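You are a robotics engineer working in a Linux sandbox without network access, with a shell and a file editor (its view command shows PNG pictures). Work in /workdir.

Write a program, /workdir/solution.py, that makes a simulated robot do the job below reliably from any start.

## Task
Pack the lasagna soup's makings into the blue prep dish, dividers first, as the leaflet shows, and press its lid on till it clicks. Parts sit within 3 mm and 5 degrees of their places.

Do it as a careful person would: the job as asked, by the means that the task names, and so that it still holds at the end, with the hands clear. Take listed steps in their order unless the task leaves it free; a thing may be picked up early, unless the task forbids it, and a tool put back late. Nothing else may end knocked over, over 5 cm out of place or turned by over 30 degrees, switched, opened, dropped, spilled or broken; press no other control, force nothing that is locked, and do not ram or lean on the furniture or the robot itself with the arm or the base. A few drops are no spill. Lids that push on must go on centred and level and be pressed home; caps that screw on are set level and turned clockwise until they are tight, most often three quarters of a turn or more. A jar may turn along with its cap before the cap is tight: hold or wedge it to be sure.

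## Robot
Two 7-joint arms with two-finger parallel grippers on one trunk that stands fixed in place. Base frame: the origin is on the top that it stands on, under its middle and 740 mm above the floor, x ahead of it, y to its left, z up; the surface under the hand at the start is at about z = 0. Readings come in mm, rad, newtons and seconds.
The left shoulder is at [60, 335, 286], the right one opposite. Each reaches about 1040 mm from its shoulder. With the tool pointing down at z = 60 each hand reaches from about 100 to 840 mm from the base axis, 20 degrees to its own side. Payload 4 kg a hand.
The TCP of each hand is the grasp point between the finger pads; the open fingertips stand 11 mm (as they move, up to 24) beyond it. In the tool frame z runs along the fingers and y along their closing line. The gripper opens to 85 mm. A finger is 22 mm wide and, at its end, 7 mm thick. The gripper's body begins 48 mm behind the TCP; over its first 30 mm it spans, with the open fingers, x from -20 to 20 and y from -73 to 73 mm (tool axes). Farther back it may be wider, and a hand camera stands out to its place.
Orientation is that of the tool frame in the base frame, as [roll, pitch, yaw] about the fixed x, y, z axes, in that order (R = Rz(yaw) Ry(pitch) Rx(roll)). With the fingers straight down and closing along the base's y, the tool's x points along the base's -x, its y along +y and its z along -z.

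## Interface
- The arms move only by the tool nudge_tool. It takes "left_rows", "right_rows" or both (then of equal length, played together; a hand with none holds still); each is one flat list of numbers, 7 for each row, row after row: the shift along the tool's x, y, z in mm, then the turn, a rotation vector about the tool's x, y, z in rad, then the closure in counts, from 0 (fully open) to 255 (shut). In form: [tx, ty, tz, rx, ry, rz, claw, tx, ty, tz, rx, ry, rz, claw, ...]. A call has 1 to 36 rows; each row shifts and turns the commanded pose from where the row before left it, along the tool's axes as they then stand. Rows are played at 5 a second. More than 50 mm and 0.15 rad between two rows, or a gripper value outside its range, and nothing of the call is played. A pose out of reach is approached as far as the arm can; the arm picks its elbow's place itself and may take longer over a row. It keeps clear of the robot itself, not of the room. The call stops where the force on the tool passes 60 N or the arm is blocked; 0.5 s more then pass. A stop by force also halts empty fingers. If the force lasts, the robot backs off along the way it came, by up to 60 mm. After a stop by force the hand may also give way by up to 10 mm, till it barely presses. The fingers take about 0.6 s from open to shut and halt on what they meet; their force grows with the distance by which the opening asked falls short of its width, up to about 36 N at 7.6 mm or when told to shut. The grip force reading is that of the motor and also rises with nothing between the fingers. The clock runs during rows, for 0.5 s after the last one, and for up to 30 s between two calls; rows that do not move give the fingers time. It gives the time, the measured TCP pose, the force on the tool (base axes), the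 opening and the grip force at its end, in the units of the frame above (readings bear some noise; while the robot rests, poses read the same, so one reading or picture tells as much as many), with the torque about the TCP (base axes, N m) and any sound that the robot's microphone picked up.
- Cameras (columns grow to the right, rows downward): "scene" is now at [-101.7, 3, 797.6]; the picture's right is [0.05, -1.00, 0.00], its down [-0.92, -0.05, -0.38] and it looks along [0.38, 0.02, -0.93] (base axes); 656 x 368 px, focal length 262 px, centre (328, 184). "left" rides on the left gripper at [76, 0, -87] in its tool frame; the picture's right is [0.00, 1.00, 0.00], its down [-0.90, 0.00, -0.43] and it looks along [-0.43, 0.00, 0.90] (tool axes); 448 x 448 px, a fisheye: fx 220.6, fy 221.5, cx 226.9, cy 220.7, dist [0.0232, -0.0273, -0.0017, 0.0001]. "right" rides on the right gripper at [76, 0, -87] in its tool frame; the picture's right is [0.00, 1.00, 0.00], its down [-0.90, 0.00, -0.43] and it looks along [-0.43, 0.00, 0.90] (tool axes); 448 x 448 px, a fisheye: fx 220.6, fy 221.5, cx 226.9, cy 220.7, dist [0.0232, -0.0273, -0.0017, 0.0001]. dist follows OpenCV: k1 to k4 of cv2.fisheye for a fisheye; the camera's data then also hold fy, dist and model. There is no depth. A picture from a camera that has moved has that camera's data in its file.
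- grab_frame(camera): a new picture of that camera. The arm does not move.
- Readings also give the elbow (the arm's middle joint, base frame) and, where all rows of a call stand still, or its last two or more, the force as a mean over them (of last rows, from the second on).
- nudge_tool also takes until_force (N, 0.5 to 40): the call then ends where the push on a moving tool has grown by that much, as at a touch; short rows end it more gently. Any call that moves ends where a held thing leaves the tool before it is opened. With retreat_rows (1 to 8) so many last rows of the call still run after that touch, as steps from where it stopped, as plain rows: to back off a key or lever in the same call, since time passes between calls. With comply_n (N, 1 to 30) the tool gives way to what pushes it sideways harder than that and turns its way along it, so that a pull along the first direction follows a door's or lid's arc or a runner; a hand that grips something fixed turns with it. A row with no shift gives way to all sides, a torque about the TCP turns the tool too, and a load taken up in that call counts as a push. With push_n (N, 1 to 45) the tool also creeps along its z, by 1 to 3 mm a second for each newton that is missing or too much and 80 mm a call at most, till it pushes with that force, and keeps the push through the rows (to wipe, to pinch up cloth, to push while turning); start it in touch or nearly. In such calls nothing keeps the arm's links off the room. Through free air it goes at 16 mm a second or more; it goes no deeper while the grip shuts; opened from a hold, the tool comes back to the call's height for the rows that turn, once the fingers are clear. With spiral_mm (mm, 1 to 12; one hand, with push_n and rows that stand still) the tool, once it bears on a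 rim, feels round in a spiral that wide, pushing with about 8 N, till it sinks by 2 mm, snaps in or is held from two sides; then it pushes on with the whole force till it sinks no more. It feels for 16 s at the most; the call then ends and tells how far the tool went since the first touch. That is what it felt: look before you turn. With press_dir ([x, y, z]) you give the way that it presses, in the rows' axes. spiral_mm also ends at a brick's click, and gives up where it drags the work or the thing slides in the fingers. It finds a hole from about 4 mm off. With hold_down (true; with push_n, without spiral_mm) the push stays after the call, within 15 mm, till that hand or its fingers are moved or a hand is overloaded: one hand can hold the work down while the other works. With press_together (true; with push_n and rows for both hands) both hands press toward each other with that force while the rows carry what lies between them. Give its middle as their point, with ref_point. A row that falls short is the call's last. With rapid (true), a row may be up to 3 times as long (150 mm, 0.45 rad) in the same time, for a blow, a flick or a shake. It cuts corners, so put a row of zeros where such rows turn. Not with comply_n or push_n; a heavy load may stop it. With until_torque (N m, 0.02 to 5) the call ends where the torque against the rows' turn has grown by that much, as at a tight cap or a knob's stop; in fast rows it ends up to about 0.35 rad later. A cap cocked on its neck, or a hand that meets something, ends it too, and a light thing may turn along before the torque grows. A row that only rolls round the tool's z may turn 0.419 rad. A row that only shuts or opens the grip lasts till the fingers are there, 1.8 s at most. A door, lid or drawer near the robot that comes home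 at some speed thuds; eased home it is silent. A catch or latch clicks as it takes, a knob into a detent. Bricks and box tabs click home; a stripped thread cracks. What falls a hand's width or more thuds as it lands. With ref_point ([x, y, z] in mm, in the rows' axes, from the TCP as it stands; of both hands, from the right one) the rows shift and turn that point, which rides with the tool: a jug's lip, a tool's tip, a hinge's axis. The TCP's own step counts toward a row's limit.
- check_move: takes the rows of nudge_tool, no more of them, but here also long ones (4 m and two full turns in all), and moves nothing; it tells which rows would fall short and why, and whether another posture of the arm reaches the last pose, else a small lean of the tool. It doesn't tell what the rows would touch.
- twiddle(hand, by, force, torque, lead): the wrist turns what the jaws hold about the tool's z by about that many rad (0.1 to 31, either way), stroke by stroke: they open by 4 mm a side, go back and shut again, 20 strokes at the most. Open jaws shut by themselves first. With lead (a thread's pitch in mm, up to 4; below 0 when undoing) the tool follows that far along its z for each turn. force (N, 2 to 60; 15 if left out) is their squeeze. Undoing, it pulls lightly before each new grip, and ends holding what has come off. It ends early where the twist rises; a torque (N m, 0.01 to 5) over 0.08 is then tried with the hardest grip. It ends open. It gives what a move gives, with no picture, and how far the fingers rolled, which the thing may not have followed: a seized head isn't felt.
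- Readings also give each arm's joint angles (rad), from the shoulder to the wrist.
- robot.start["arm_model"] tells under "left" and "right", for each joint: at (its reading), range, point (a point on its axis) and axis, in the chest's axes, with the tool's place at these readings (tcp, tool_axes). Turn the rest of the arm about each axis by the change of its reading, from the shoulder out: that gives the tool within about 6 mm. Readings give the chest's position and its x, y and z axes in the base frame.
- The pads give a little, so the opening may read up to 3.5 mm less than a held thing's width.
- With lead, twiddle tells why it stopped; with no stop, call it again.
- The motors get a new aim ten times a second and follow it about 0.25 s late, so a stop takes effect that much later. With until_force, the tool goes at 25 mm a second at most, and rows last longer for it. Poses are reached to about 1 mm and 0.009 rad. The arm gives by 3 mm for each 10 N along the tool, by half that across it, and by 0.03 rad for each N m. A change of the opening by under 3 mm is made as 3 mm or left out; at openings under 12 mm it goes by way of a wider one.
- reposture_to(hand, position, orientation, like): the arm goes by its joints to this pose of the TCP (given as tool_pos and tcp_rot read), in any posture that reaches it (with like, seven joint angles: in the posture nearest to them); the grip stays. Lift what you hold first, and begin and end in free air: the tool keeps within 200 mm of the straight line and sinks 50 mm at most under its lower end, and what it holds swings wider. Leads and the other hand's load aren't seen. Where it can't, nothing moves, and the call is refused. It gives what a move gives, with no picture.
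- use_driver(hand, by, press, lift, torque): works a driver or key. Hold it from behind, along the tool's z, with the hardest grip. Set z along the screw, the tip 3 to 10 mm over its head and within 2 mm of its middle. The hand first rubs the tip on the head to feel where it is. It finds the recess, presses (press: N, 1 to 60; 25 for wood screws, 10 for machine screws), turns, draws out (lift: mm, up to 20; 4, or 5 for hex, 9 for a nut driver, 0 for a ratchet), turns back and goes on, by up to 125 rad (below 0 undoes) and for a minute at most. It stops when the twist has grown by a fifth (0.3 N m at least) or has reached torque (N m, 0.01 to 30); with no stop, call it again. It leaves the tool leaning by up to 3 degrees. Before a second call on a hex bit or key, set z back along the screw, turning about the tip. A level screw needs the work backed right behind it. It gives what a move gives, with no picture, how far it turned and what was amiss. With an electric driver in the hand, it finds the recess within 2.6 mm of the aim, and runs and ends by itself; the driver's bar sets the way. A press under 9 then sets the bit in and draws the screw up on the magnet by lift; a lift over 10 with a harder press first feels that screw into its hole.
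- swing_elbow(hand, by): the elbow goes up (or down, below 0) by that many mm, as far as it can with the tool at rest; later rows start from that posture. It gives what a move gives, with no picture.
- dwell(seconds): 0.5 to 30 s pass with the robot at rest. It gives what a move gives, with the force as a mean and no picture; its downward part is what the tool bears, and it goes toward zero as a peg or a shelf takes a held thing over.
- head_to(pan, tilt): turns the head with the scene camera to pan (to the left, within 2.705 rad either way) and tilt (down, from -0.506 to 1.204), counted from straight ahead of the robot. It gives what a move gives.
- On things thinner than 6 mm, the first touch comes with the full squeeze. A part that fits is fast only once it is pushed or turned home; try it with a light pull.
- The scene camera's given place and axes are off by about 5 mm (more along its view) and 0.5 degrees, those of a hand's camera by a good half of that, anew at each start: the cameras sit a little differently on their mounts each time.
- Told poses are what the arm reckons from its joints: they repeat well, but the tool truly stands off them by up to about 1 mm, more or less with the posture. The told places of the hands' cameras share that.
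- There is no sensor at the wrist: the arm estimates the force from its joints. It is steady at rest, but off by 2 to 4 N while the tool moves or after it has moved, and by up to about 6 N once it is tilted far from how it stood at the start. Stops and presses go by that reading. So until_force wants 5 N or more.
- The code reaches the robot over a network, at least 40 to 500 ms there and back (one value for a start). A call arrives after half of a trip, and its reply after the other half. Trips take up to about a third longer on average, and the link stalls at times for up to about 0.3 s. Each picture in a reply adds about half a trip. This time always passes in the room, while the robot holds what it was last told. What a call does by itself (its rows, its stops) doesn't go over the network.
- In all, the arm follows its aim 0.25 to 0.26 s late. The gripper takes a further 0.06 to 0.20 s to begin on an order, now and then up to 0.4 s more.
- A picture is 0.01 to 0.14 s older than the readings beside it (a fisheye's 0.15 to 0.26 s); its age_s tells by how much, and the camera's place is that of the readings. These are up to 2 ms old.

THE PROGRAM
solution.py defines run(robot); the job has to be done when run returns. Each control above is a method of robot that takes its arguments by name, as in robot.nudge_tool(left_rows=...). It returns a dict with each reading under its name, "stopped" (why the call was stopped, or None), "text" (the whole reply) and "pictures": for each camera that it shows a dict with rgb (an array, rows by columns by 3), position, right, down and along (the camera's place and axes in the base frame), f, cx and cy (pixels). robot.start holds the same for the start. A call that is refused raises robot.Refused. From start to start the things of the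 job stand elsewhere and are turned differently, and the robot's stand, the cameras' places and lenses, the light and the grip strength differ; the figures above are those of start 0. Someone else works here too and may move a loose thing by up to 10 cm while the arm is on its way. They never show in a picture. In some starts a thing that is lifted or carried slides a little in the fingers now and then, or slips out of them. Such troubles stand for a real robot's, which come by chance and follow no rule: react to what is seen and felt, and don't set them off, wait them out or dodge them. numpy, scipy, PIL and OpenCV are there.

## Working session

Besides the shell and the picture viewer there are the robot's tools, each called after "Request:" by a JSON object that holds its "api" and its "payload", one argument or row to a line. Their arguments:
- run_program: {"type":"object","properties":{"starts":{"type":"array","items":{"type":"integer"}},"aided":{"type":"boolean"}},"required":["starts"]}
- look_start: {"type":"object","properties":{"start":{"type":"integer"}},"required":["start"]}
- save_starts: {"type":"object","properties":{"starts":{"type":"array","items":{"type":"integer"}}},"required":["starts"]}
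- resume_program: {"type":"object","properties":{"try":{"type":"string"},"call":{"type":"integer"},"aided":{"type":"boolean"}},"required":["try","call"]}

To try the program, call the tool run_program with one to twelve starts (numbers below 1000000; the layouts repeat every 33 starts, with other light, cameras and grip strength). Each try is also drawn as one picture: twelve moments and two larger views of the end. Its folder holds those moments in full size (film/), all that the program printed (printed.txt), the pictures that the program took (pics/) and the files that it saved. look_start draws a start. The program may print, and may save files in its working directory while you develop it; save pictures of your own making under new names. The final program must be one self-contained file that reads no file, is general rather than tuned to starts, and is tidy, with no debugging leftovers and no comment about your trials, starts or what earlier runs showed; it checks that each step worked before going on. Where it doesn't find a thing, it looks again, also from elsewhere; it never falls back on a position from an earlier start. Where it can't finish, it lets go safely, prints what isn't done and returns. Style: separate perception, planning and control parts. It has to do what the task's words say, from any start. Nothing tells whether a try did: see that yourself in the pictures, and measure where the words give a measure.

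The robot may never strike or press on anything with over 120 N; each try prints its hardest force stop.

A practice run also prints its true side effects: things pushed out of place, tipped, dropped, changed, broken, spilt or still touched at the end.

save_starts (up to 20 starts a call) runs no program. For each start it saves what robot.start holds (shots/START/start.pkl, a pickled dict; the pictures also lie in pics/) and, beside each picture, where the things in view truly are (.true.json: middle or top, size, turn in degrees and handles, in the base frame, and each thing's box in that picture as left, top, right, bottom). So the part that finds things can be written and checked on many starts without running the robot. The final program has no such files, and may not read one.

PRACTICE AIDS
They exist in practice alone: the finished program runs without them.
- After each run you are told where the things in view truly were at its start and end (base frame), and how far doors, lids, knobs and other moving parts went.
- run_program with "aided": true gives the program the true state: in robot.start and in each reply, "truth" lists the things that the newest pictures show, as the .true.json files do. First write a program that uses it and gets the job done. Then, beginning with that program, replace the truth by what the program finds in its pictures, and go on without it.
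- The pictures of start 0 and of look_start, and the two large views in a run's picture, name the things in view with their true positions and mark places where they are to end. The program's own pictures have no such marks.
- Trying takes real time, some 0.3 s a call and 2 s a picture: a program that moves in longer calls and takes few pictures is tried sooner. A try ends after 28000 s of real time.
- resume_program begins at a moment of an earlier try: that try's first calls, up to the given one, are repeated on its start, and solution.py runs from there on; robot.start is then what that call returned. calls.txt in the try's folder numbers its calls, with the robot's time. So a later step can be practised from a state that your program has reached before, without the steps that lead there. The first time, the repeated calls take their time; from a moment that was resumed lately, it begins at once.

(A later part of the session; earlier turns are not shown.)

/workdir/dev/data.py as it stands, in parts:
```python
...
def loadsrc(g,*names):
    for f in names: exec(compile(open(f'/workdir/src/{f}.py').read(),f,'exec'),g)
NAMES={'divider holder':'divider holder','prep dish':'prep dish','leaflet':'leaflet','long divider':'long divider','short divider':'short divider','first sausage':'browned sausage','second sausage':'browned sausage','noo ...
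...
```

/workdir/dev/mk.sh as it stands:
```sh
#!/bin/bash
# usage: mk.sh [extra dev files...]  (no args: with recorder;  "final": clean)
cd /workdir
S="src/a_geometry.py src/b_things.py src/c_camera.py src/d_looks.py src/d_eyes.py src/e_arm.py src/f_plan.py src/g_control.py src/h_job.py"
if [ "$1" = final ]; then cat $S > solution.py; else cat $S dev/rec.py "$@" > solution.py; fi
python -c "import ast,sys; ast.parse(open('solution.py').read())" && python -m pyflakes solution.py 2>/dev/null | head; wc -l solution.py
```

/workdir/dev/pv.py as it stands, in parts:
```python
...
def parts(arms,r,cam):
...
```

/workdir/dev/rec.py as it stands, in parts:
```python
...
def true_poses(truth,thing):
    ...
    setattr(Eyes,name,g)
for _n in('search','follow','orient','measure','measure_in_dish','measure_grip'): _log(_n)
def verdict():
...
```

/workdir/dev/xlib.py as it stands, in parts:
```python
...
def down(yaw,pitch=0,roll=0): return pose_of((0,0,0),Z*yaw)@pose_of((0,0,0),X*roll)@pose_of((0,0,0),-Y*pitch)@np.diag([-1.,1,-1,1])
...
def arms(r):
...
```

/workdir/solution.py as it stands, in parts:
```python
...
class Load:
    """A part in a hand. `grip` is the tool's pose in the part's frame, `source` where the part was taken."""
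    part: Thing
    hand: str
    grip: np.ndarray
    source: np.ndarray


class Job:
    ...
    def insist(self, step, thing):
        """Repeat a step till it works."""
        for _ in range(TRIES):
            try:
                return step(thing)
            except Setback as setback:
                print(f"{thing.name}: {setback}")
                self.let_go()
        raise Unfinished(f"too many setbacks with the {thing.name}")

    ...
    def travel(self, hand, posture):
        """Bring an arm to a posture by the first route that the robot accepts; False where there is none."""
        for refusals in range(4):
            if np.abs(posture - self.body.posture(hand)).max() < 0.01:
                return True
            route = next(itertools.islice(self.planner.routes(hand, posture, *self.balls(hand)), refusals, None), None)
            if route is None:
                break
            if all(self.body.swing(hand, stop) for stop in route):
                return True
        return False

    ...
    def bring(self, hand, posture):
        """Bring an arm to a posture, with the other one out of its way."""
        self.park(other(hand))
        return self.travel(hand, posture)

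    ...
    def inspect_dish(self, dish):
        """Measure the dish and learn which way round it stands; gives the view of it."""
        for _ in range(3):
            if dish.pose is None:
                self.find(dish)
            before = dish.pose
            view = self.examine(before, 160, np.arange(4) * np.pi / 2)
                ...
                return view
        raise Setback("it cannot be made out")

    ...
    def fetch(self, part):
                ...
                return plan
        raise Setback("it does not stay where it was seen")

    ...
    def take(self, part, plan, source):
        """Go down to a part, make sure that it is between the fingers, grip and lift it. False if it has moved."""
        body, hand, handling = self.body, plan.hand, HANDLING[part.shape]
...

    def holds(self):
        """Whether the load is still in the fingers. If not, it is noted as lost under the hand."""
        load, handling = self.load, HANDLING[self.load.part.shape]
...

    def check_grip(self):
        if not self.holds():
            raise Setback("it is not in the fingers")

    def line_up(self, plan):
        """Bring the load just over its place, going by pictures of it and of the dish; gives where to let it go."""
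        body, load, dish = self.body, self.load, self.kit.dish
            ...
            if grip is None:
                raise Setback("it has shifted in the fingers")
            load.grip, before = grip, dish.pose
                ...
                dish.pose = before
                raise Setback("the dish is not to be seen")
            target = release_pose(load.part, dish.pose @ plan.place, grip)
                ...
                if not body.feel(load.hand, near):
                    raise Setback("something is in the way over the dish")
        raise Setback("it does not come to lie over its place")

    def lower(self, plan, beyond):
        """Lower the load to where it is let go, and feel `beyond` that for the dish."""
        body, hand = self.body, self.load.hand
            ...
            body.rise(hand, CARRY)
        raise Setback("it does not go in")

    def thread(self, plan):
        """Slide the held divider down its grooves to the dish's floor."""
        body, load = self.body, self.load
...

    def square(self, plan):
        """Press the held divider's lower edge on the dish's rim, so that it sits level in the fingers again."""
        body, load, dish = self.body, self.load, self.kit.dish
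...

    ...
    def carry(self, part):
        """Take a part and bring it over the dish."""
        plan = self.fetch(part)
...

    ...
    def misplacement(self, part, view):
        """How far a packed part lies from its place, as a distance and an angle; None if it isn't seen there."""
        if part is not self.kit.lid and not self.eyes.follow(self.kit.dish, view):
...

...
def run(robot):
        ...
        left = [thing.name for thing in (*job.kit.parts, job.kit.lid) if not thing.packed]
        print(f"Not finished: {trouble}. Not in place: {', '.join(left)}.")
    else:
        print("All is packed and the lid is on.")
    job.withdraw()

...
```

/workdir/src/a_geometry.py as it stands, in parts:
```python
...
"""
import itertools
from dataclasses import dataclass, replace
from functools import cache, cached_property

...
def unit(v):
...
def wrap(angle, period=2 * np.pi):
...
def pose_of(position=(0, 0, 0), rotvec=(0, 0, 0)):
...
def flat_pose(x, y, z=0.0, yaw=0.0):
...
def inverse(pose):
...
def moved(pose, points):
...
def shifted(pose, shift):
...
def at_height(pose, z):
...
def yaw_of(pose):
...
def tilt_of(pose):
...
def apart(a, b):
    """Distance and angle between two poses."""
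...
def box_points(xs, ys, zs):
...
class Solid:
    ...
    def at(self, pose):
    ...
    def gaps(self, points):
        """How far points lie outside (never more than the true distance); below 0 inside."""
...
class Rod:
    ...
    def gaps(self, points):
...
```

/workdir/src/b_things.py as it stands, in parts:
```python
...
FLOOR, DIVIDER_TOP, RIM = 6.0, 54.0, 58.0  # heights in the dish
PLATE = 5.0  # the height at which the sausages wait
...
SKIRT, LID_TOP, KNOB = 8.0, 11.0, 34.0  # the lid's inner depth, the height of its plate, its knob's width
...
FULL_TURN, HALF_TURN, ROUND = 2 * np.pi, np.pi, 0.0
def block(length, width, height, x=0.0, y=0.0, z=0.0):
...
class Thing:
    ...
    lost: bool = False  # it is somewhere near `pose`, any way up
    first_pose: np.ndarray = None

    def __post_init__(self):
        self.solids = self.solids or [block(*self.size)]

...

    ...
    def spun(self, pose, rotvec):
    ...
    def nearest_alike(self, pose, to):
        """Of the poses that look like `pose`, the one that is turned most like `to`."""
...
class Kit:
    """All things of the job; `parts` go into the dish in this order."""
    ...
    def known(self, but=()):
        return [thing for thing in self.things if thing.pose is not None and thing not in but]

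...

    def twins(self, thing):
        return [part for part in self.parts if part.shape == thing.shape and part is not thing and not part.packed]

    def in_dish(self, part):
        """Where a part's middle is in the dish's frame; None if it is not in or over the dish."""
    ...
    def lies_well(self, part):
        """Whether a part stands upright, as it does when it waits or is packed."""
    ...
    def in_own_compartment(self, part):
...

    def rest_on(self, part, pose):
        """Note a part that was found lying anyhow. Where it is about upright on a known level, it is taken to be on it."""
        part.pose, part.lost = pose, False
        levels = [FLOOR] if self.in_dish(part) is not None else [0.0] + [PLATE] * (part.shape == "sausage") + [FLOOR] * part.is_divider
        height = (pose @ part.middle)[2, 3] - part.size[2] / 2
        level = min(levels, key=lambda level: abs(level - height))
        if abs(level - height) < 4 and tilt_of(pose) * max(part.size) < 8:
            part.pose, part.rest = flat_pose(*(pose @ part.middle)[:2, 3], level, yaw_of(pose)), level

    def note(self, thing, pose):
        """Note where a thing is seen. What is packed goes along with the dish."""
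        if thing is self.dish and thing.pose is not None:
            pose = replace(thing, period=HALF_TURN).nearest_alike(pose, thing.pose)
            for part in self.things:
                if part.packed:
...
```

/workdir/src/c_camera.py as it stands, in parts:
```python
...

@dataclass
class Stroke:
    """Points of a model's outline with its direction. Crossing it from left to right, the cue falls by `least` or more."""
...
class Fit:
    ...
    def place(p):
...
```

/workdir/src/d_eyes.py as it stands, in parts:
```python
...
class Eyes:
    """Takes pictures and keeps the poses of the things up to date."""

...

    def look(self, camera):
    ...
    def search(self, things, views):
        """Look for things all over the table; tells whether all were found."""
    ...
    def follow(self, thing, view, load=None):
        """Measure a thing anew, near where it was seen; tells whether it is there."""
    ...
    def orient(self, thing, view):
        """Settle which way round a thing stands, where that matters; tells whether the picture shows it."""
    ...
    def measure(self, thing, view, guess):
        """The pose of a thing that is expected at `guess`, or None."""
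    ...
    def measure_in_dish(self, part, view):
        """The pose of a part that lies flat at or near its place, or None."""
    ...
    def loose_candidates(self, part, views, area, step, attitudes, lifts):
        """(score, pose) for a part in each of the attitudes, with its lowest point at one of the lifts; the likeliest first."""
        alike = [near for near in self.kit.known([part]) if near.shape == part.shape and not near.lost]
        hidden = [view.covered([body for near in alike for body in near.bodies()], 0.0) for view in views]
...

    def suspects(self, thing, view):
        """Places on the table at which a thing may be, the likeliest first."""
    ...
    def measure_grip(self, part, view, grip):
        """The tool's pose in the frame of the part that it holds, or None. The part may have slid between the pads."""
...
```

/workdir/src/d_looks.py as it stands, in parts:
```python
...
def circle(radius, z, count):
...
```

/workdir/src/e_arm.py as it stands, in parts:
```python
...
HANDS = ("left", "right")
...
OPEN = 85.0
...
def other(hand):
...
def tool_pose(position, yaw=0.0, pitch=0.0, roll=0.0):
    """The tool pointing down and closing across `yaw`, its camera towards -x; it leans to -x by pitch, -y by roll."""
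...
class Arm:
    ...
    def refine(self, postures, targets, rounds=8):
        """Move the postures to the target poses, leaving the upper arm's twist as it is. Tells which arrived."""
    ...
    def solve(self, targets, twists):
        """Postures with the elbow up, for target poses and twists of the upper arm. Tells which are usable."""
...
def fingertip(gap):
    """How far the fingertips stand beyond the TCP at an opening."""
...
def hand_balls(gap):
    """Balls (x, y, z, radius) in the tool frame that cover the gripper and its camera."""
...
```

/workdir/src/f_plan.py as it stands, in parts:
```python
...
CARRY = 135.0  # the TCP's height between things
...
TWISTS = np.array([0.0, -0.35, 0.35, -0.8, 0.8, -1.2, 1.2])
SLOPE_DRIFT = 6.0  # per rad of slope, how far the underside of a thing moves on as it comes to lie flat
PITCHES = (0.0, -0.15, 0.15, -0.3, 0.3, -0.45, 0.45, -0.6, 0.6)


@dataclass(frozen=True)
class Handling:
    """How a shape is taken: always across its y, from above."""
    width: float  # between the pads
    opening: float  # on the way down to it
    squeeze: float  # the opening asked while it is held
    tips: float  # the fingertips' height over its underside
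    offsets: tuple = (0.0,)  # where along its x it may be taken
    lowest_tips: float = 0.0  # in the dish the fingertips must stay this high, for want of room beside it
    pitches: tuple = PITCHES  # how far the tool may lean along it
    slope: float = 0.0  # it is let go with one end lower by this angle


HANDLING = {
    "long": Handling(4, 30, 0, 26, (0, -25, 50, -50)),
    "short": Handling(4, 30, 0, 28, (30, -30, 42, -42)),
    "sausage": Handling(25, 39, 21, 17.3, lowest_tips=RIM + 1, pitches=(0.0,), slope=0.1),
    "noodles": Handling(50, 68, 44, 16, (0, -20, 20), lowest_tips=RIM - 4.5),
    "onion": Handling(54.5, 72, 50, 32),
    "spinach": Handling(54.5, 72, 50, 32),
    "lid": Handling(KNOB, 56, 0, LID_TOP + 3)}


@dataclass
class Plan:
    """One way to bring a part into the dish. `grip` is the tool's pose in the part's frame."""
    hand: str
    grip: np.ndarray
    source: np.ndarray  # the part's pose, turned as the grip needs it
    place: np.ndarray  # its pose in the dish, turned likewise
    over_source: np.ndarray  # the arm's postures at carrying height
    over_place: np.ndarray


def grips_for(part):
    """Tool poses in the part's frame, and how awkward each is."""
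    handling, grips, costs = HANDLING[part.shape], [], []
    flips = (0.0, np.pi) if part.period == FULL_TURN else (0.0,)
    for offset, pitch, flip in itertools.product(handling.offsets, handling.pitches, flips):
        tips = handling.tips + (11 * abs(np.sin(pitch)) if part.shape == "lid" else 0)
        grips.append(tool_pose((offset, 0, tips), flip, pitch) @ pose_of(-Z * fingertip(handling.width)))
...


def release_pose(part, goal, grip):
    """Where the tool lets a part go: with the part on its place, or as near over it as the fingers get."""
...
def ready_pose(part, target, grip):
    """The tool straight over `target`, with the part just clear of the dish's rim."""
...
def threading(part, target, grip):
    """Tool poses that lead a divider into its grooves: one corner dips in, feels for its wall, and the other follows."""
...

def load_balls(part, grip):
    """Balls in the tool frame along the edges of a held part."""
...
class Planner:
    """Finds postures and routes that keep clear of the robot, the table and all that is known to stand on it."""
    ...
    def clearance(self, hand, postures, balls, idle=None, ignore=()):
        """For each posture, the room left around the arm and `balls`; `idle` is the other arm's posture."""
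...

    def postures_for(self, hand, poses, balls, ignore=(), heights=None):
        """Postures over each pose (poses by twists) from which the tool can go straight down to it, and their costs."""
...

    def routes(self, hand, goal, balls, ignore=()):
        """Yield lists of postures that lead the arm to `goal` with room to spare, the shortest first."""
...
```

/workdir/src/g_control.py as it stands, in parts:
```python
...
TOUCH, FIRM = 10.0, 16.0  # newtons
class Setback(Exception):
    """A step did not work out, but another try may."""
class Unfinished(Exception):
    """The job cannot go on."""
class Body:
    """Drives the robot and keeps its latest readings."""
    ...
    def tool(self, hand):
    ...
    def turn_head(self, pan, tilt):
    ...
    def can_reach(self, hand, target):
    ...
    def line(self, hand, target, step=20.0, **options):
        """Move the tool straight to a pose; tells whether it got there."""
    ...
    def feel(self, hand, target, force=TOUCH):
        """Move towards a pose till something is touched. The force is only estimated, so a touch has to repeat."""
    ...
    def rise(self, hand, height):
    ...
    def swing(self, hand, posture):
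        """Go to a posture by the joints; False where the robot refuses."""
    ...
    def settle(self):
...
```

```bash
cd /workdir; cat > dev/ed.py <<'E'
def sub(f,a,b):
    f='/workdir/src/'+f+'.py'; s=open(f).read(); assert s.count(a)==1,(f,a,s.count(a)); open(f,'w').write(s.replace(a,b))
def cut(f,a,b,new=''):
    f='/workdir/src/'+f+'.py'; s=open(f).read(); i=s.index(a); j=s.index(b,i) if b else len(s); open(f,'w').write(s[:i]+new+s[j:])
E
cd dev; python - <<'E'
from ed import *
cut('b_things','    def rest_on(','    def note(','''    def rest_on(self, part, pose):
        """Note a part that was found lying anyhow. Where it is about flat on a known level, it is taken to lie on it."""
        part.pose, part.lost = pose, False
        x, y, z = (pose @ part.middle)[:3, 3]
        levels = [0.0] + [PLATE] * (part.shape == "sausage") + [FLOOR] * part.is_divider
        levels = levels if self.in_dish(part) is None else [FLOOR]
        for roll in (0, np.pi / 2, -np.pi / 2) if part.is_divider else [0]:
            upright, half = part.spun(pose, X * roll), part.size[1 if roll else 2] / 2
            level = min(levels, key=lambda level: abs(level + half - z))
            if abs(level + half - z) < 4 and tilt_of(upright) < (0.16 if part.period == ROUND or part.is_divider else 0.07):
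                part.pose = part.spun(flat_pose(x, y, level + half - part.size[2] / 2, yaw_of(upright)), -X * roll)
                part.rest = level

''')
sub('b_things',"if thing.pose is not None and thing not in but]","if thing.pose is not None and not thing.lost and thing not in but]")
s=open('/workdir/src/d_eyes.py').read().replace(" and not near.lost]","]"); open('/workdir/src/d_eyes.py','w').write(s)

cut('f_plan','@dataclass\nclass Plan','def grips_for','''@dataclass(frozen=True)
class Clasp:
    """A way to take a thing that lies anyhow: towards its middle, from the sides that rolls, spins and pitches give."""
    width: float
    opening: float
    squeeze: float
    depths: tuple  # how far the fingertips go beyond its middle
    offsets: tuple = (0.0,)
    rolls: tuple = (0.0,)
    pitches: tuple = (0.0, -0.3, 0.3, -0.6, 0.6)
    spins: tuple = (0.0, np.pi)


def divider_clasps(offsets):
    return [Clasp(4, 30, 0, (-3,), offsets, (0, np.pi)),
            *(Clasp(48, opening, 43, (1.4,), (40, -40, 15, -15, 60, -60), (-np.pi / 2, np.pi / 2), (0,)) for opening in (64, 55))]


ALL_ROUND = tuple(np.arange(8) * np.pi / 4)
TUB_CLASPS = [Clasp(53.5, opening, 47.5, (6, -6), pitches=tuple(np.arange(-3, 3.1, 0.3)), spins=ALL_ROUND) for opening in (72, 60)]
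CLASPS = {
    "long": divider_clasps((0, -25, 50, -50)),
    "short": divider_clasps((30, -30, 42, -42)),
    "sausage": [Clasp(28, opening, 23.5, (6, 2), (0, -18, 18, -34, 34), (0, -0.35, 0.35, -0.7, 0.7)) for opening in (46, 34)],
    "noodles": [clasp for more in (18, 6) for clasp in (
        Clasp(50, 50 + more, 44, (2, -6), (0, -22, 22, -42, 42)),
        Clasp(26, 26 + more, 20, (-6, -14), (0, -22, 22, -42, 42), (-np.pi / 2, np.pi / 2)))],
    "onion": TUB_CLASPS,
    "spinach": TUB_CLASPS,
    "lid": [Clasp(KNOB, 56, 0, (0,), pitches=(0, -0.25, 0.25), spins=ALL_ROUND)]}


@dataclass
class Plan:
    """One way to take a part for the dish."""
    hand: str
    grip: np.ndarray  # the tool's pose in the part's frame
    source: np.ndarray  # the part's pose, turned as the grip needs it
    posture: np.ndarray  # the arm's, over it at carrying height
    opening: float


def lean_of(tool):
    """The angle between the tool's z and straight down."""
    return np.arccos(np.clip(-tool[..., 2, 2], -1, 1))


def overhead(tools):
    """Tool poses raised to carrying height."""
    return np.array([at_height(tool, max(tool[2, 3], CARRY)) for tool in tools])


def backed_off(tools, by):
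    return np.asarray(tools) @ pose_of(-Z * by)


def places_for(part):
    """A part's pose in the dish, in each of the ways round that serve."""
    return [part.place @ flat_pose(0, 0, 0, turn) for turn in np.arange(0, 6, part.period or HALF_TURN)]


''')
sub('f_plan','def release_pose(','''def loose_grips(part, clasp):
    """Tool poses in the frame of a part that lies anyhow, which come from above, and how awkward each is."""
    grips, costs, lowest = [], [], moved(part.pose, part.corners)[:, 2].min()
    tips = box_points((-11, 11), np.array([-1, 1]) * (clasp.width / 2 + 7), [fingertip(clasp.width)])
    for depth, offset, roll, pitch, spin in itertools.product(clasp.depths, clasp.offsets, clasp.rolls, clasp.pitches, clasp.spins):
        grip = part.middle @ pose_of(rotvec=X * roll) @ tool_pose((offset, 0, 0), spin, pitch) @ pose_of(Z * (depth - tips[0, 2]))
        if lean_of(part.pose @ grip) < 1.05 and moved(part.pose @ grip, tips)[:, 2].min() > lowest:
            grips.append(grip)
            costs.append(2 * lean_of(part.pose @ grip) + 2.5 * max(lean_of(grip) - 0.6, 0)
                         + clasp.depths.index(depth) + 0.3 * clasp.offsets.index(offset))
    return np.array(grips).reshape(-1, 4, 4), np.array(costs)


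def release_pose(''')
sub('f_plan','def load_balls(','''def dragging(part, target, by_wall):
    """Where, in the target's frame, pads that press on a part have to go in turn to drag it to the target.

    They end a little too far, for they give. A sausage is kept sliding to and fro along itself, lest it roll.
    With `by_wall`, the part is first squared up against the wall that stands that far along y.
    """
    here = (inverse(target) @ part.pose @ part.middle)[:2, 3]
    path = [here]
    for y in (by_wall, 0.0) if by_wall else [0.0]:
        count = int(np.ceil(abs(y - here[1]) / 2.5))
        if part.shape != "sausage":
            path += [np.array([0, y])] * bool(y)
        elif abs(y - here[1]) > 1.2:
            path += [np.array([6 * (-1) ** k, here[1] + (y - here[1]) * min((k + 0.5) / count, 1)]) for k in range(count + 1)]
        here = path[-1]
    return [*path, np.clip(-3 * here, -PAD_GIVE, PAD_GIVE)]


def wall_beside(part, place):
    """How far along its y a part has to go from its place to bear on the nearest wall or divider."""
    sides = np.sign(place[1, 3]) * np.array([2 + part.size[1] / 2 - 1.5, 75 - part.size[1] / 2 + 1.5]) - place[1, 3]
    return min(sides, key=abs) * place[1, 1]


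def load_balls(''')
sub('f_plan','PITCHES = (0.0, -0.15','PAD_GIVE = np.array([2.7, 0.8])  # how far a dragged part stays behind the pads, along and across it\nPITCHES = (0.0, -0.15')
sub('f_plan','SLOPE_DRIFT = 6.0 ','SLOPE_DRIFT = 18.0 ')
cut('f_plan','    def postures_for(','    def routes(','''    def postures_for(self, hand, highs, lows, balls, ignore=()):
        """Postures at the high poses (poses by twists) from which the tool can go straight to the low ones, and their costs."""
        arm, count = self.arms[hand], len(lows)
        highs, lows = np.repeat(highs, len(TWISTS), 0), np.repeat(lows, len(TWISTS), 0)
        high, usable = arm.solve(highs, np.tile(TWISTS, count))
        costs = np.full(len(lows), np.inf)
        if usable.any():
            low, arrived = arm.refine(high[usable], lows[usable])
            room, play = np.inf, np.inf
            for postures in (high[usable], (high[usable] + low) / 2, (high[usable] + 4 * low) / 5, low):
                room = np.minimum(room, self.clearance(hand, postures, balls, self.parked(other(hand)), ignore))
                play = np.minimum(play, np.minimum(arm.play(postures), postures[:, 3] - 0.2))
            cost = 0.6 * np.abs(low[:, 2]) + 8 * np.maximum(0.22 - play, 0) + 0.1 * np.maximum(20 - room, 0)
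            costs[usable] = np.where(arrived & (room > -1) & (play > 0.05), cost, np.inf)
        return high.reshape(count, -1, 7), costs.reshape(count, -1)

    def effort(self, hand, postures):
        """The cost of bringing an arm to postures, and the other one out of its way."""
        return 0.15 * (np.abs(postures - self.posture_of(hand)).max(-1)
                       + np.abs(self.parked(other(hand)) - self.posture_of(other(hand))).max())

    def stands(self, highs, lows, costs, hands, balls, ignore):
        """(hand, index of the pose, posture) to bring a hand to one of the high poses, the best first."""
        options = []
        for hand in hands if len(lows) else ():
            postures, cost = self.postures_for(hand, highs, lows, balls, ignore)
            cost = cost + self.effort(hand, postures) + np.reshape(costs, (-1, 1))
            options += [(cost[i, k] + 0.5 * rank, hand, i, postures[i, k]) for i in range(len(lows))
                        for rank, k in enumerate(np.argsort(cost[i])[:3]) if np.isfinite(cost[i, k])]
        return [option for _, *option in sorted(options, key=lambda option: option[0])]

    def plans(self, part):
        """Ways to take a part that lies well, with which it can be brought to its place; the best first."""
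        handling, (grips, awkward) = HANDLING[part.shape], grips_for(part)
        opening = handling.opening if self.kit.in_dish(part) is None else handling.width + 8
        sources = [part.pose @ flat_pose(0, 0, 0, a) for a in np.arange(0, 6, part.period or np.pi / 6)]
        picks = np.array([source @ grip for grip in grips for source in sources])
        puts = np.array([release_pose(part, self.kit.dish.pose @ place, grip) for grip in grips for place in places_for(part)])
        options = []
        for hand in HANDS:
            first, first_cost = self.postures_for(hand, overhead(picks), picks, hand_balls(opening), [part])
            last, last_cost = self.postures_for(hand, overhead(puts), puts, hand_balls(handling.width + 4), [part, *self.kit.filled_dish()])
            first, last = (q.reshape(len(grips), -1, 7) for q in (first, last))
            costs = awkward[:, None, None] + last_cost.reshape(len(grips), 1, -1) \\
                + (first_cost.reshape(len(grips), -1) + self.effort(hand, first))[:, :, None] \\
                + 0.15 * np.abs(first[:, :, None] - last[:, None]).max(-1)
            for g, s in itertools.product(range(len(grips)), range(len(sources))):
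                table = costs[g, s * len(TWISTS):(s + 1) * len(TWISTS)].min(1)
                options.append((table.min(), Plan(hand, grips[g], sources[s], first[g, s * len(TWISTS) + table.argmin()], opening)))
        return [plan for cost, plan in sorted(options, key=lambda option: option[0]) if np.isfinite(cost)]

    def free_spots(self, part, near):
        """Places on the table, among the things of the job, that have room for a part; the best first."""
        firsts = [thing for thing in self.kit.things if thing.first_pose is not None]
        among = ConvexHull([thing.first_pose[:2, 3] for thing in firsts]).equations
        spots = box_points(np.arange(200, 620, 30), np.arange(-420, 421, 30), [5])
        bodies = [block(*thing.size).at(thing.pose) for thing in self.kit.known([part])] \\
            + [block(190, 180, 12).at(thing.first_pose) for thing in firsts if thing.shape == "sausage"]
        room = np.min([body.gaps(spots) for body in bodies], 0)
        costs = 3 * np.maximum(max(part.size) / 2 + 45 - room, 0) + 0.3 * np.linalg.norm(spots[:, :2] - near, axis=1) \\
            + 0.3 * np.abs(np.linalg.norm(spots, axis=1) - 430) + np.maximum(spots[:, :2] @ among[:, :2].T + among[:, 2], 0).max(1)
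        return spots[np.argsort(costs), :2]

    def resting_poses(self, part, grip, gap, near):
        """Poses in which to set a held part down on a free spot, as upright as the tool can lean."""
        attitude = pose_of(rotvec=unit(np.cross(Z, grip[:3, 2])) * max(lean_of(grip) - 0.85, 0)) @ inverse(part.middle)
        balls = hand_balls(gap)
        lowest = min(moved(attitude, part.corners)[:, 2].min(), (moved(attitude @ grip, balls[:, :3])[:, 2] - balls[:, 3]).min())
        return np.array([flat_pose(*spot, -lowest, yaw) @ attitude for spot in self.free_spots(part, near)[:12:3] for yaw in ALL_ROUND])

    def roomier(self, part):
        """A flat pose near the part's own, with more room beside it for the fingers."""
        bodies = [body for thing in self.kit.known([part]) for body in thing.bodies()]
        here = flat_pose(*(part.pose @ part.middle)[:2, 3], 0, yaw_of(self.kit.dish.pose if part.period == ROUND else part.pose))
        shifts = box_points(np.arange(-24, 25, 3), np.arange(-24, 25, 3), [0]) @ here[:3, :3].T

        def room(points, share=1.0):
            return np.min([body.gaps(points + share * shifts[:, None]).min(1) for body in bodies], 0)
        corners, reach = moved(part.pose, part.corners), part.size[2 if part.is_divider else 1] / 2
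        sides = box_points([0], (-reach, reach), [0]) if part.period else circle(reach, 0, 4)
        free = np.minimum(room(corners), room(corners, 0.5)) > min(room(corners, 0.0).min(), 0) - 1
        gain = np.minimum(room(moved(here, sides) + Z * corners[:, 2].mean()), 24) - 0.05 * np.linalg.norm(shifts, axis=1)
        return shifted(here, shifts[np.argmax(np.where(free, gain, -np.inf))])

    def meetings(self, part, giver, held):
        """(the part's pose, the other hand's grip, both postures) to hand a divider over in the air, the best first."""
        taker, inwards = other(giver), -np.sign(self.arms[giver].shoulder[1])
        giving, taking = hand_balls(OPEN), hand_balls(HANDOVER_OPENING)
        spot = [*self.free_spots(part, (400, 0))[0], 210]
        poses = np.array([pose_of(spot, turn) @ inverse(part.middle) for turn in Rotation.random(600, random_state=0).as_rotvec()])
        options = []
        for grip in grips_for(part)[0]:
            between = np.linalg.norm(moved(held, giving[:, :3])[:, None] - moved(grip, taking[:, :3]), axis=2)
            room = (between - giving[:, 3:] - taking[:, 3]).min()
            gives, takes = (poses @ held)[:, :3, 2], (poses @ grip)[:, :3, 2]
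            some = poses[(gives[:, 2] < 0.1) & (takes[:, 2] < 0.1) & (gives[:, 1] * inwards > 0.3) & (takes[:, 1] * inwards < -0.3)]
            if room > 0 and lean_of(grip) < 0.01 and len(some):
                first, first_cost = self.postures_for(giver, backed_off(some @ held, 60), some @ held, giving, [part])
                last, last_cost = self.postures_for(taker, backed_off(some @ grip, 110), some @ grip, taking, [part])
                options += [(a.min() + b.min() - 0.1 * min(room, 25), pose, grip, p[a.argmin()], q[b.argmin()])
                            for pose, p, a, q, b in zip(some, first, first_cost, last, last_cost)]
        return [option for cost, *option in sorted(options, key=lambda option: option[0]) if np.isfinite(cost)]

''')
sub('f_plan','PAD_GIVE = np','HANDOVER_OPENING = 44.0\nPAD_GIVE = np')
sub('b_things','    def twins(','''    def filled_dish(self):
        return [self.dish, *(thing for thing in self.things if thing.packed)]

    def twins(''')
E
cat > ../src/h_job.py <<'E'

# ======================================================================================================
# The job
# ======================================================================================================

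TRIES = 10
LOOKOUTS = [(330, 230), (330, -230), (150, 400), (150, 60), (200, -400), (520, 400), (520, -400), (560, 0), (720, 100)]
WELL_PLACED, PLACED, WELL_TURNED = 2.2, 2.8, np.radians(3.5)  # as measured, with a margin for the measure's error


@dataclass
class Load:
    """A part in a hand."""
    part: Thing
    hand: str
    grip: np.ndarray  # the tool's pose in the part's frame
    fingers: Handling | Clasp
    source: np.ndarray = None  # where it may be put back
    place: np.ndarray = None  # its pose in the dish, the way round that suits the arm


class Job:
    def __init__(self, robot):
        self.kit, self.body = Kit(), Body(robot)
        self.planner = Planner(self.body.arms, self.kit, self.body.posture)
        self.eyes = Eyes(self.body, self.kit, robot.start["pictures"])
        self.load = None

    def do(self):
        self.survey()
        self.insist(self.inspect_dish, self.kit.dish)
        for part in self.kit.parts:
            self.insist(self.pack, part)
        self.insist(self.close, self.kit.lid)

    def insist(self, step, thing):
        """Repeat a step till it works."""
        for _ in range(TRIES):
            try:
                return step(thing)
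            except Setback as setback:
                print(f"{thing.name}: {setback}")
                self.let_go()
        raise Unfinished(f"too many setbacks with the {thing.name}")

    # ---- Getting about

    def travel(self, hand, posture):
        """Bring an arm to a posture by the first route that the robot accepts; False where there is none."""
        balls, carried = hand_balls(min(self.body.gap(hand), OPEN)), []
        if self.load and self.load.hand == hand:
            balls, carried = np.vstack([balls, load_balls(self.load.part, self.load.grip)]), [self.load.part]
        for refusals in range(4):
            if np.abs(posture - self.body.posture(hand)).max() < 0.01:
                return True
            route = next(itertools.islice(self.planner.routes(hand, posture, balls, carried), refusals, None), None)
            if route is None:
                break
            if all(self.body.swing(hand, stop) for stop in route):
                return True
        return False

    def park(self, hand):
        parked = self.planner.parked(hand)
        if np.abs(parked - self.body.posture(hand))[[1, 3, 5]].max() > 0.1:
            self.body.rise(hand, CARRY)
            self.travel(hand, parked)

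    def bring(self, hand, posture):
        """Bring an arm to a posture, with the other one out of its way."""
        self.body.rise(hand, CARRY)
        self.park(other(hand))
        return self.travel(hand, posture)

    def stand(self, highs, lows, gap, costs=0.0, hands=HANDS, ignore=()):
        """Bring a hand to one of the high poses, from which it can go on to the low one; gives the hand and the index."""
        for hand, index, posture in self.planner.stands(highs, lows, costs, hands, hand_balls(gap), ignore)[:6]:
            if self.bring(hand, posture):
                return hand, index
        raise Setback("no hand gets there")

    def hover(self, poses, costs=0.0):
        """Bring the load over one of the poses of the tool; gives its index."""
        load = self.load
        return self.stand(overhead(poses), np.array(poses), load.fingers.width + 4, costs, [load.hand],
                          [load.part, *self.kit.filled_dish()])[1]

    # ---- Looking

    def survey(self):
        for hand in (*HANDS, HANDS[0]):
            self.park(hand)
        self.body.turn_head(0.0, 1.05)
        self.eyes.search([thing for thing in self.kit.things if not thing.is_divider], [self.eyes.look("scene"), *self.eyes.first_views])
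        if self.kit.leaflet.pose is None:
            self.eyes.search([self.kit.leaflet], [self.examine(flat_pose(330, 0), 400)])

    def examine(self, spot, height, turns=12):
        """A view of a spot from above, by whichever hand gets there most easily, in one of so many even turns."""
        leans = [(yaw_of(spot) + FULL_TURN * k / turns, lean) for k in range(turns) for lean in (0.0, -0.3, 0.3, -0.6)]
        poses = np.array([tool_pose([*spot[:2, 3], 0], *lean) @ pose_of((-45, 0, -height)) for lean in leans])
        hand, _ = self.stand(poses, poses, OPEN, [4 * abs(lean) for _, lean in leans])
        self.body.grip(hand, OPEN)
        self.body.settle()
        return self.eyes.look(hand)

    def views_of(self, spots, height):
        """Yield views of those of the spots that a hand gets to."""
        for spot in spots:
            with suppress(Setback):
                yield self.examine(spot, height)

    def overviews(self, last):
        """Yield views of the whole table, beginning where a thing was last."""
        spots = [flat_pose(*spot) for spot in LOOKOUTS]
        if last is not None:
            spots.sort(key=lambda spot: apart(spot, last)[0])
            yield from self.views_of([last], 260)
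        for hand in HANDS:
            self.park(hand)
        yield self.eyes.look("scene")
        yield from self.views_of(spots, 330)

    def find(self, part):
        """Look for a part, any way up: around where it was, then all over the table."""
        last, tried = part.pose, []
        for view in self.overviews(last):
            spots = self.eyes.suspects(part, view)[:3]
            if last is not None:
                spots = sorted([*spots, at_height(last, 0)], key=lambda spot: spot is None)
            for spot in spots:
                if all(apart(spot, done)[0] > 40 for done in tried):
                    tried.append(spot)
                    if self.locate(part, spot):
                        return
        raise Unfinished(f"the {part.name} is nowhere to be seen")

    def locate(self, part, spot):
        """Look at a spot from three sides; tells whether the part lies there."""
        views = list(self.views_of([shifted(spot, offset) for offset in circle(60, 0, 3)], 180))
        if views and apart(spot, self.kit.dish.pose)[0] < 130:
            self.eyes.follow(self.kit.dish, min(views, key=lambda view: apart(view.pose, self.kit.dish.pose)[0]))
        pose = self.eyes.locate(part, views, spot) if len(views) > 1 else None
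        if pose is not None:
            self.kit.rest_on(part, pose)
        return pose is not None

    def inspect_dish(self, dish):
        """Measure the dish and learn which way round it stands; gives the view of it."""
        overviews = self.overviews(dish.pose)
        for _ in range(6):
            before = dish.pose
            view = None if before is None else self.examine(before, 160, 4)
            if view is None or not self.eyes.follow(dish, view):
                if not any(self.eyes.search([dish], [view]) for view in overviews):
                    raise Unfinished("the dish is nowhere to be seen")
            elif apart(dish.pose, before)[0] < 40 and self.eyes.orient(dish, view):
                return view
        raise Setback("it cannot be made out")

    # ---- Taking

    def fetch(self, part):
        """Get a part into a hand, held as it is to go into the dish."""
        for _ in range(5):
            part.attempts += 1
            if part.pose is None or part.lost:
                self.find(part)
            plan = self.approach(part) if self.kit.lies_well(part) and part.attempts % 5 else None
            if plan is None:
                self.rescue(part)
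                if part.is_divider:
                    return self.hand_over()
                self.set_down()
                continue
            view = self.eyes.look(plan.hand)
            part.lost = not (self.eyes.follow(part, view) and self.eyes.orient(part, view))
            source = part.nearest_alike(part.pose, plan.source)
            distance, angle = apart(source, plan.source)
            if not part.lost and distance < 20 and angle < 0.2 and self.take(part, plan, source):
                return
        raise Setback("it does not stay where it was seen")

    def approach(self, part):
        """Bring a hand over a part, by the best plan that the robot can follow; None where there is none."""
        for plan in self.planner.plans(part)[:10]:
            if self.bring(plan.hand, plan.posture):
                self.body.grip(plan.hand, plan.opening)
                if self.body.can_reach(plan.hand, plan.source @ plan.grip):
                    self.body.settle()
                    return plan
        return None

    def take(self, part, plan, source):
        """Go down to a part, make sure that it is between the fingers, grip and lift it. False if it has moved."""
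        body, hand, target = self.body, plan.hand, source @ plan.grip
        body.line(hand, at_height(target, body.aim[hand][2, 3]))
        seen = self.eyes.measure(part, self.eyes.look(hand), source) if body.feel(hand, target) else None
        if seen is None or apart(seen, source)[0] > 5:
            body.rise(hand, CARRY)
            return False
        part.pose = source = at_height(seen, source[2, 3])
        if apart(source @ plan.grip, body.tool(hand))[0] > 1:
            body.line(hand, source @ plan.grip)
        self.lift(Load(part, hand, plan.grip, HANDLING[part.shape], source if self.kit.in_dish(part) is None else None))
        return True

    def lift(self, load, height=CARRY):
        self.body.grip(load.hand, load.fingers.squeeze)
        self.load = load
        self.check_grip()
        self.body.rise(load.hand, height)
        self.check_grip()

    def holds(self):
        """Whether the load is still in the fingers. If not, it is noted as lost under the hand."""
        load, gap = self.load, self.body.gap(self.load.hand)
        if max(load.fingers.squeeze + 1.5, load.fingers.width - 5) < gap < load.fingers.width + 4:
            return True
        self.load, load.part.lost = None, True
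        load.part.pose = flat_pose(*(self.body.tool(load.hand) @ inverse(load.grip))[:2, 3])
        self.body.grip(load.hand, min(gap + 6, OPEN))
        return False

    def check_grip(self):
        if not self.holds():
            raise Setback("it is not in the fingers")

    def release(self):
        body, load, self.load = self.body, self.load, None
        load.part.pose = body.tool(load.hand) @ inverse(load.grip)
        body.grip(load.hand, body.gap(load.hand) + (12 if load.part.is_divider else 4))
        body.rise(load.hand, CARRY)

    # ---- Things that lie awkwardly

    def rescue(self, part):
        """Take a part in whichever way a hand gets to it. Where none does, drag it clear for the next try."""
        body = self.body
        for clasp in CLASPS[part.shape]:
            grips, costs = loose_grips(part, clasp)
            picks = part.pose @ grips
            try:
                hand, index = self.stand(backed_off(picks, 110), picks, clasp.opening, costs, ignore=[part])
            except Setback:
                continue
            body.grip(hand, clasp.opening)
            body.line(hand, backed_off(picks[index], 70))
            body.feel(hand, picks[index])
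            if apart(body.tool(hand), picks[index])[0] > 3:
                body.line(hand, backed_off(picks[index], 110))
                break
            return self.lift(Load(part, hand, grips[index], clasp), CARRY + 40)
        part.lost = True
        self.drag(part, self.planner.roomier(part))
        raise Setback("there was no room for the fingers")

    def set_down(self):
        """Put the load back where it was, or else on a free spot, as upright as can be."""
        body, load = self.body, self.load
        poses = list(self.planner.resting_poses(load.part, load.grip, load.fingers.width + 4, body.tool(load.hand)[:2, 3]))
        costs = [9.0] * len(poses)
        if load.source is not None:
            poses, costs = [*poses, load.source], [*costs, 0.0]
        pose = poses[self.hover(np.array(poses) @ load.grip, costs)]
        self.check_grip()
        body.line(load.hand, at_height(pose @ load.grip, body.aim[load.hand][2, 3]))
        body.feel(load.hand, shifted(pose @ load.grip, -Z))
        self.release()
        self.kit.rest_on(load.part, pose)
        load.part.lost = not self.kit.lies_well(load.part)

    def hand_over(self):
        """Let the other hand take the held divider by its top, unless it is held by it."""
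        body, load, part = self.body, self.load, self.load.part
        if lean_of(load.grip) < 0.7:
            return
        giver, taker = load.hand, other(load.hand)
        for pose, grip, giving, taking in self.planner.meetings(part, giver, load.grip)[:6]:
            if self.bring(giver, giving) and body.line(giver, pose @ load.grip):
                self.check_grip()
                part.pose = pose
                body.grip(taker, HANDOVER_OPENING)
                if self.travel(taker, taking) and body.feel(taker, pose @ grip):
                    break
                body.line(taker, backed_off(body.aim[taker], 110))
        else:
            raise Setback("the hands do not meet")
        body.grip(taker, HANDLING[part.shape].squeeze)
        self.load = Load(part, taker, grip, HANDLING[part.shape])
        body.grip(giver, load.fingers.width + 24)
        body.line(giver, backed_off(body.aim[giver], 70))
        self.check_grip()

    def drag(self, part, target, by_wall=0.0):
        """Press on a part with the fingers shut and drag it to the target; gives the hand."""
        body, heights = self.body, np.arange(0.0, 160)
        above = at_height(part.pose @ part.middle, 0)[:3, 3] + heights[:, None] * Z
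        top = heights[np.min([solid.gaps(above) for solid in part.bodies()], 0) < 0.5].max()
        path = [at_height(target @ flat_pose(*stop), top - 5 + fingertip(0)) for stop in dragging(part, target, by_wall)]
        turns = np.array([tool_pose((0, 0, 0), turn) for turn in (np.pi / 2, -np.pi / 2, 0, np.pi)])
        hand, index = self.stand(overhead(path[0] @ turns), path[0] @ turns, 0, [0, 0, 2, 2], ignore=[part, *self.kit.filled_dish()])
        body.grip(hand, 0)
        body.line(hand, overhead([path[0] @ turns[index]])[0])
        if body.feel(hand, shifted(path[0] @ turns[index], Z * 8)):
            for stop in path:
                body.line(hand, stop @ turns[index], 3.0)
        body.rise(hand, CARRY)
        return hand

    # ---- Putting into the dish

    def carry(self, part):
        """Take a part and bring it over the dish."""
        self.fetch(part)
        load, places = self.load, places_for(part)
        load.place = places[self.hover([release_pose(part, self.kit.dish.pose @ place, load.grip) for place in places])]

    def line_up(self):
        """Bring the load just over its place, going by pictures of it and of the dish; gives where to let it go."""
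        body, load, dish = self.body, self.load, self.kit.dish
        for _ in range(7):
            body.settle()
            self.check_grip()
            view = self.eyes.look(load.hand)
            grip = self.eyes.measure_grip(load.part, view, load.grip)
            if grip is None:
                raise Setback("it has shifted in the fingers")
            load.grip = grip
            if not self.eyes.follow(dish, view, load) and not self.eyes.search([dish], [view, self.eyes.look("scene")]):
                raise Setback("the dish is not to be seen")
            target = release_pose(load.part, dish.pose @ load.place, grip)
            near = ready_pose(load.part, target, grip)
            distance, angle = apart(near, body.tool(load.hand))
            if distance < 2.0 and angle < 0.015:
                return target
            distance = apart(at_height(near, 0), at_height(body.tool(load.hand), 0))[0]
            if distance > 12 or angle > 0.1:
                body.rise(load.hand, CARRY)
            if distance > 25 or angle > 0.25:
                self.hover([target])
            elif not (body.line(load.hand, at_height(near, body.aim[load.hand][2, 3])) and body.feel(load.hand, near)):
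                raise Setback("something is in the way over the dish")
        raise Setback("it does not come to lie over its place")

    def lower(self, beyond):
        """Lower the load to where it is let go, and feel `beyond` that for the dish."""
        body, hand = self.body, self.load.hand
        for _ in range(3):
            target = self.line_up()
            body.line(hand, at_height(target, body.aim[hand][2, 3]))
            body.feel(hand, shifted(target, -Z * beyond))
            if body.tool(hand)[2, 3] < target[2, 3] + 3.5:
                return
            body.rise(hand, CARRY)
        raise Setback("it does not go in")

    def thread(self):
        """Slide the held divider down its grooves to the dish's floor."""
        body, load = self.body, self.load
        for _ in range(4):
            target = self.line_up()
            *steps, last = threading(load.part, target, load.grip)
            if all(body.feel(load.hand, step) for step in steps):
                body.feel(load.hand, last, FIRM)
            self.check_grip()
            if body.tool(load.hand)[2, 3] < target[2, 3] + 2.5:
                return
            self.square()
        raise Setback("it does not go in")

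    def square(self):
        """Press the held divider's lower edge on the dish's rim, so that it sits level in the fingers again."""
        body, load, dish = self.body, self.load, self.kit.dish
        on_rim = dish.pose @ pose_of((0, 77.5, RIM - FLOOR) if load.part.shape == "long" else (77.5, 0, RIM - FLOOR)) @ load.place
        body.rise(load.hand, CARRY + 15)
        body.line(load.hand, at_height(on_rim @ load.grip, CARRY + 15))
        if not body.feel(load.hand, shifted(on_rim @ load.grip, -Z * 9), FIRM):
            load.grip = inverse(on_rim) @ body.tool(load.hand)
        body.line(load.hand, shifted(body.aim[load.hand], Z * 9))

    def pack(self, part):
        """Bring a part to its place from wherever it is."""
        if part.pose is None or part.lost:
            self.find(part)
        if part.packed or self.kit.in_own_compartment(part):
            part.packed = True
            for neighbour in self.kit.parts[:self.kit.parts.index(part) + 1]:
                if neighbour.shape == part.shape:
                    self.correct(neighbour)
            return
        self.carry(part)
        hand = self.load.hand
        if part.is_divider:
            self.thread()
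        else:
            self.lower(0.0 if HANDLING[part.shape].lowest_tips else 2.0)
        self.release()
        part.pose, part.packed = self.kit.goal(part), True
        self.correct(part, hand)

    def misplacement(self, part, view):
        """How far a packed part lies from its place, as a distance and an angle; None if it isn't seen there."""
        seen = self.eyes.measure_in_dish(part, view) if self.eyes.follow(self.kit.dish, view) or part is self.kit.lid else None
        if seen is None:
            return None
        part.pose = part.nearest_alike(seen, self.kit.goal(part))
        return apart(part.pose, self.kit.goal(part))

    def look_at_place(self, part, hand=None):
        """The misplacement of a packed part, as seen by a hand that is over it, or else from other sides."""
        if hand:
            self.body.grip(hand, OPEN)
        miss = hand and self.misplacement(part, self.eyes.look(hand))
        for height in (130, 200):
            miss = miss or self.misplacement(part, self.examine(self.kit.goal(part), height, 4))
        if not miss:
            part.packed, part.lost = False, True
            raise Setback(f"the {part.name} is not at its place")
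        return miss

    def correct(self, part, hand=None):
        """Make sure that a packed part lies at its place; drag it there if need be."""
        for allowed in [WELL_PLACED] * 3 + [PLACED] * 3:
            distance, angle = self.look_at_place(part, hand)
            if distance < (PLACED if part.is_divider else allowed) and angle < WELL_TURNED:
                return
            if part.is_divider:
                break
            goal = self.kit.goal(part) if part.period else at_height(self.kit.dish.pose @ pose_of(part.place[:3, 3]), FLOOR)
            hand = self.drag(part, goal, wall_beside(part, part.place) * (angle > WELL_TURNED))
        part.packed, part.lost = False, True
        raise Setback(f"the {part.name} stays beside its place")

    def check_contents(self):
        view = self.inspect_dish(self.kit.dish)
        misses = [self.misplacement(part, view) if part.packed else None for part in self.kit.parts]
        for part, miss in zip(self.kit.parts, misses):
            if miss is None or miss[0] > PLACED or miss[1] > WELL_TURNED:
                self.insist(self.pack, part)

    def close(self, lid):
        """Check the dish's contents, set the lid on and press it till it clicks."""
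        body = self.body
        if lid.lost:
            self.find(lid)
        if lid.pose is not None and lid.pose[2, 3] > FLOOR:
            self.rescue(lid)
            self.set_down()
        self.check_contents()
        self.carry(lid)
        self.lower(0.0)
        hand = self.load.hand
        body.heard.clear()
        for _ in range(3):
            body.line(hand, shifted(body.aim[hand], -Z * 40), 2.0, until_force=40.0)
            if "snap" in body.heard:
                break
        else:
            raise Setback("it does not click")
        self.release()
        lid.pose, lid.packed = self.kit.goal(lid), True
        body.grip(hand, OPEN)

    # ---- Giving up a try

    def let_go(self):
        """Put down what is held and bring the hands up."""
        body = self.body
        body.settle()
        if self.load and self.holds():
            self.load.part.lost, part = True, self.load.part
            with suppress(Setback):
                self.set_down()
            if self.load and self.holds():
                body.feel(self.load.hand, at_height(body.aim[self.load.hand], 20))
                self.release()
            part.lost = True
        for hand in HANDS:
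            body.rise(hand, CARRY)

    def withdraw(self):
        self.let_go()
        for hand in HANDS:
            self.body.rise(hand, CARRY + 60)


def run(robot):
    job = Job(robot)
    try:
        job.do()
    except (Unfinished, Setback, robot.Refused) as trouble:
        left = [thing.name for thing in (*job.kit.parts, job.kit.lid) if not thing.packed]
        print(f"Not finished: {trouble}. Not in place: {', '.join(left)}.")
    else:
        print("All is packed and the lid is on.")
    job.withdraw()
E
python - <<'E'
from ed import *
sub('a_geometry','import itertools\n','import itertools\nfrom contextlib import suppress\n')
sub('b_things','    first_pose: np.ndarray = None\n','    first_pose: np.ndarray = None\n    attempts: int = 0  # to take it\n')
sub('h_job','''            spots = self.eyes.suspects(part, view)[:3]
            if last is not None:
                spots = sorted([*spots, at_height(last, 0)], key=lambda spot: spot is None)
            for spot in spots:''','''            for spot in self.eyes.suspects(part, view)[:3] + [at_height(last, 0)] * (last is not None):''')
sub('h_job',"[at_height(last, 0)] * (last is not None):","([] if last is None else [at_height(last, 0)]):")
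sub('h_job',"self.load.part.lost, part = True, self.load.part","part = self.load.part")
E
python --version; sed -i "s/for _n in('search','follow','orient','measure','measure_in_dish','measure_grip')/for _n in('search','follow','orient','measure','measure_in_dish','measure_grip','locate')/" rec.py
cat >> rec.py <<'E'
def _say(name,fmt):
    f=getattr(Job,name)
    def g(self,*a,**k):
        print('  >',name,fmt(self,*a,**k),'call',len(REC.calls)); return f(self,*a,**k)
    setattr(Job,name,g)
def where(J,t):
    c=(t.pose@t.middle)[:3,3]; tr=true_poses(REC.truth,t); s=f"{t.name} at {c.round()} tilt {np.degrees(tilt_of(t.pose)):.0f}"
    if tr: x=min((x for _,x in tr),key=lambda x:np.linalg.norm(x['centre']-c)); s+=f" (true {(x['centre']-c).round()} tilt {x['tilt']})"
    d=J.kit.in_dish(t); return s+('' if d is None else f' in dish {d.round()}')
_say('rescue',where); _say('drag',lambda J,t,target,w=0:f"{t.name} by {(inverse(target)@t.pose@t.middle)[:2,3].round(1)} yaw {np.degrees(wrap(yaw_of(inverse(target)@t.pose),np.pi)):.0f} wall {w:.0f}")
_say('square',lambda J:J.load.part.name); _say('hand_over',lambda J:f'{lean_of(J.load.grip):.1f}')
_rest=Job.find
def _find(self,t):
    _rest(self,t); print('  > found',where(self,t),'pic',len(REC.pics)-1)
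Job.find=_find
E
./mk.sh
```

```text
Python 3.13.15
2165 solution.py
```

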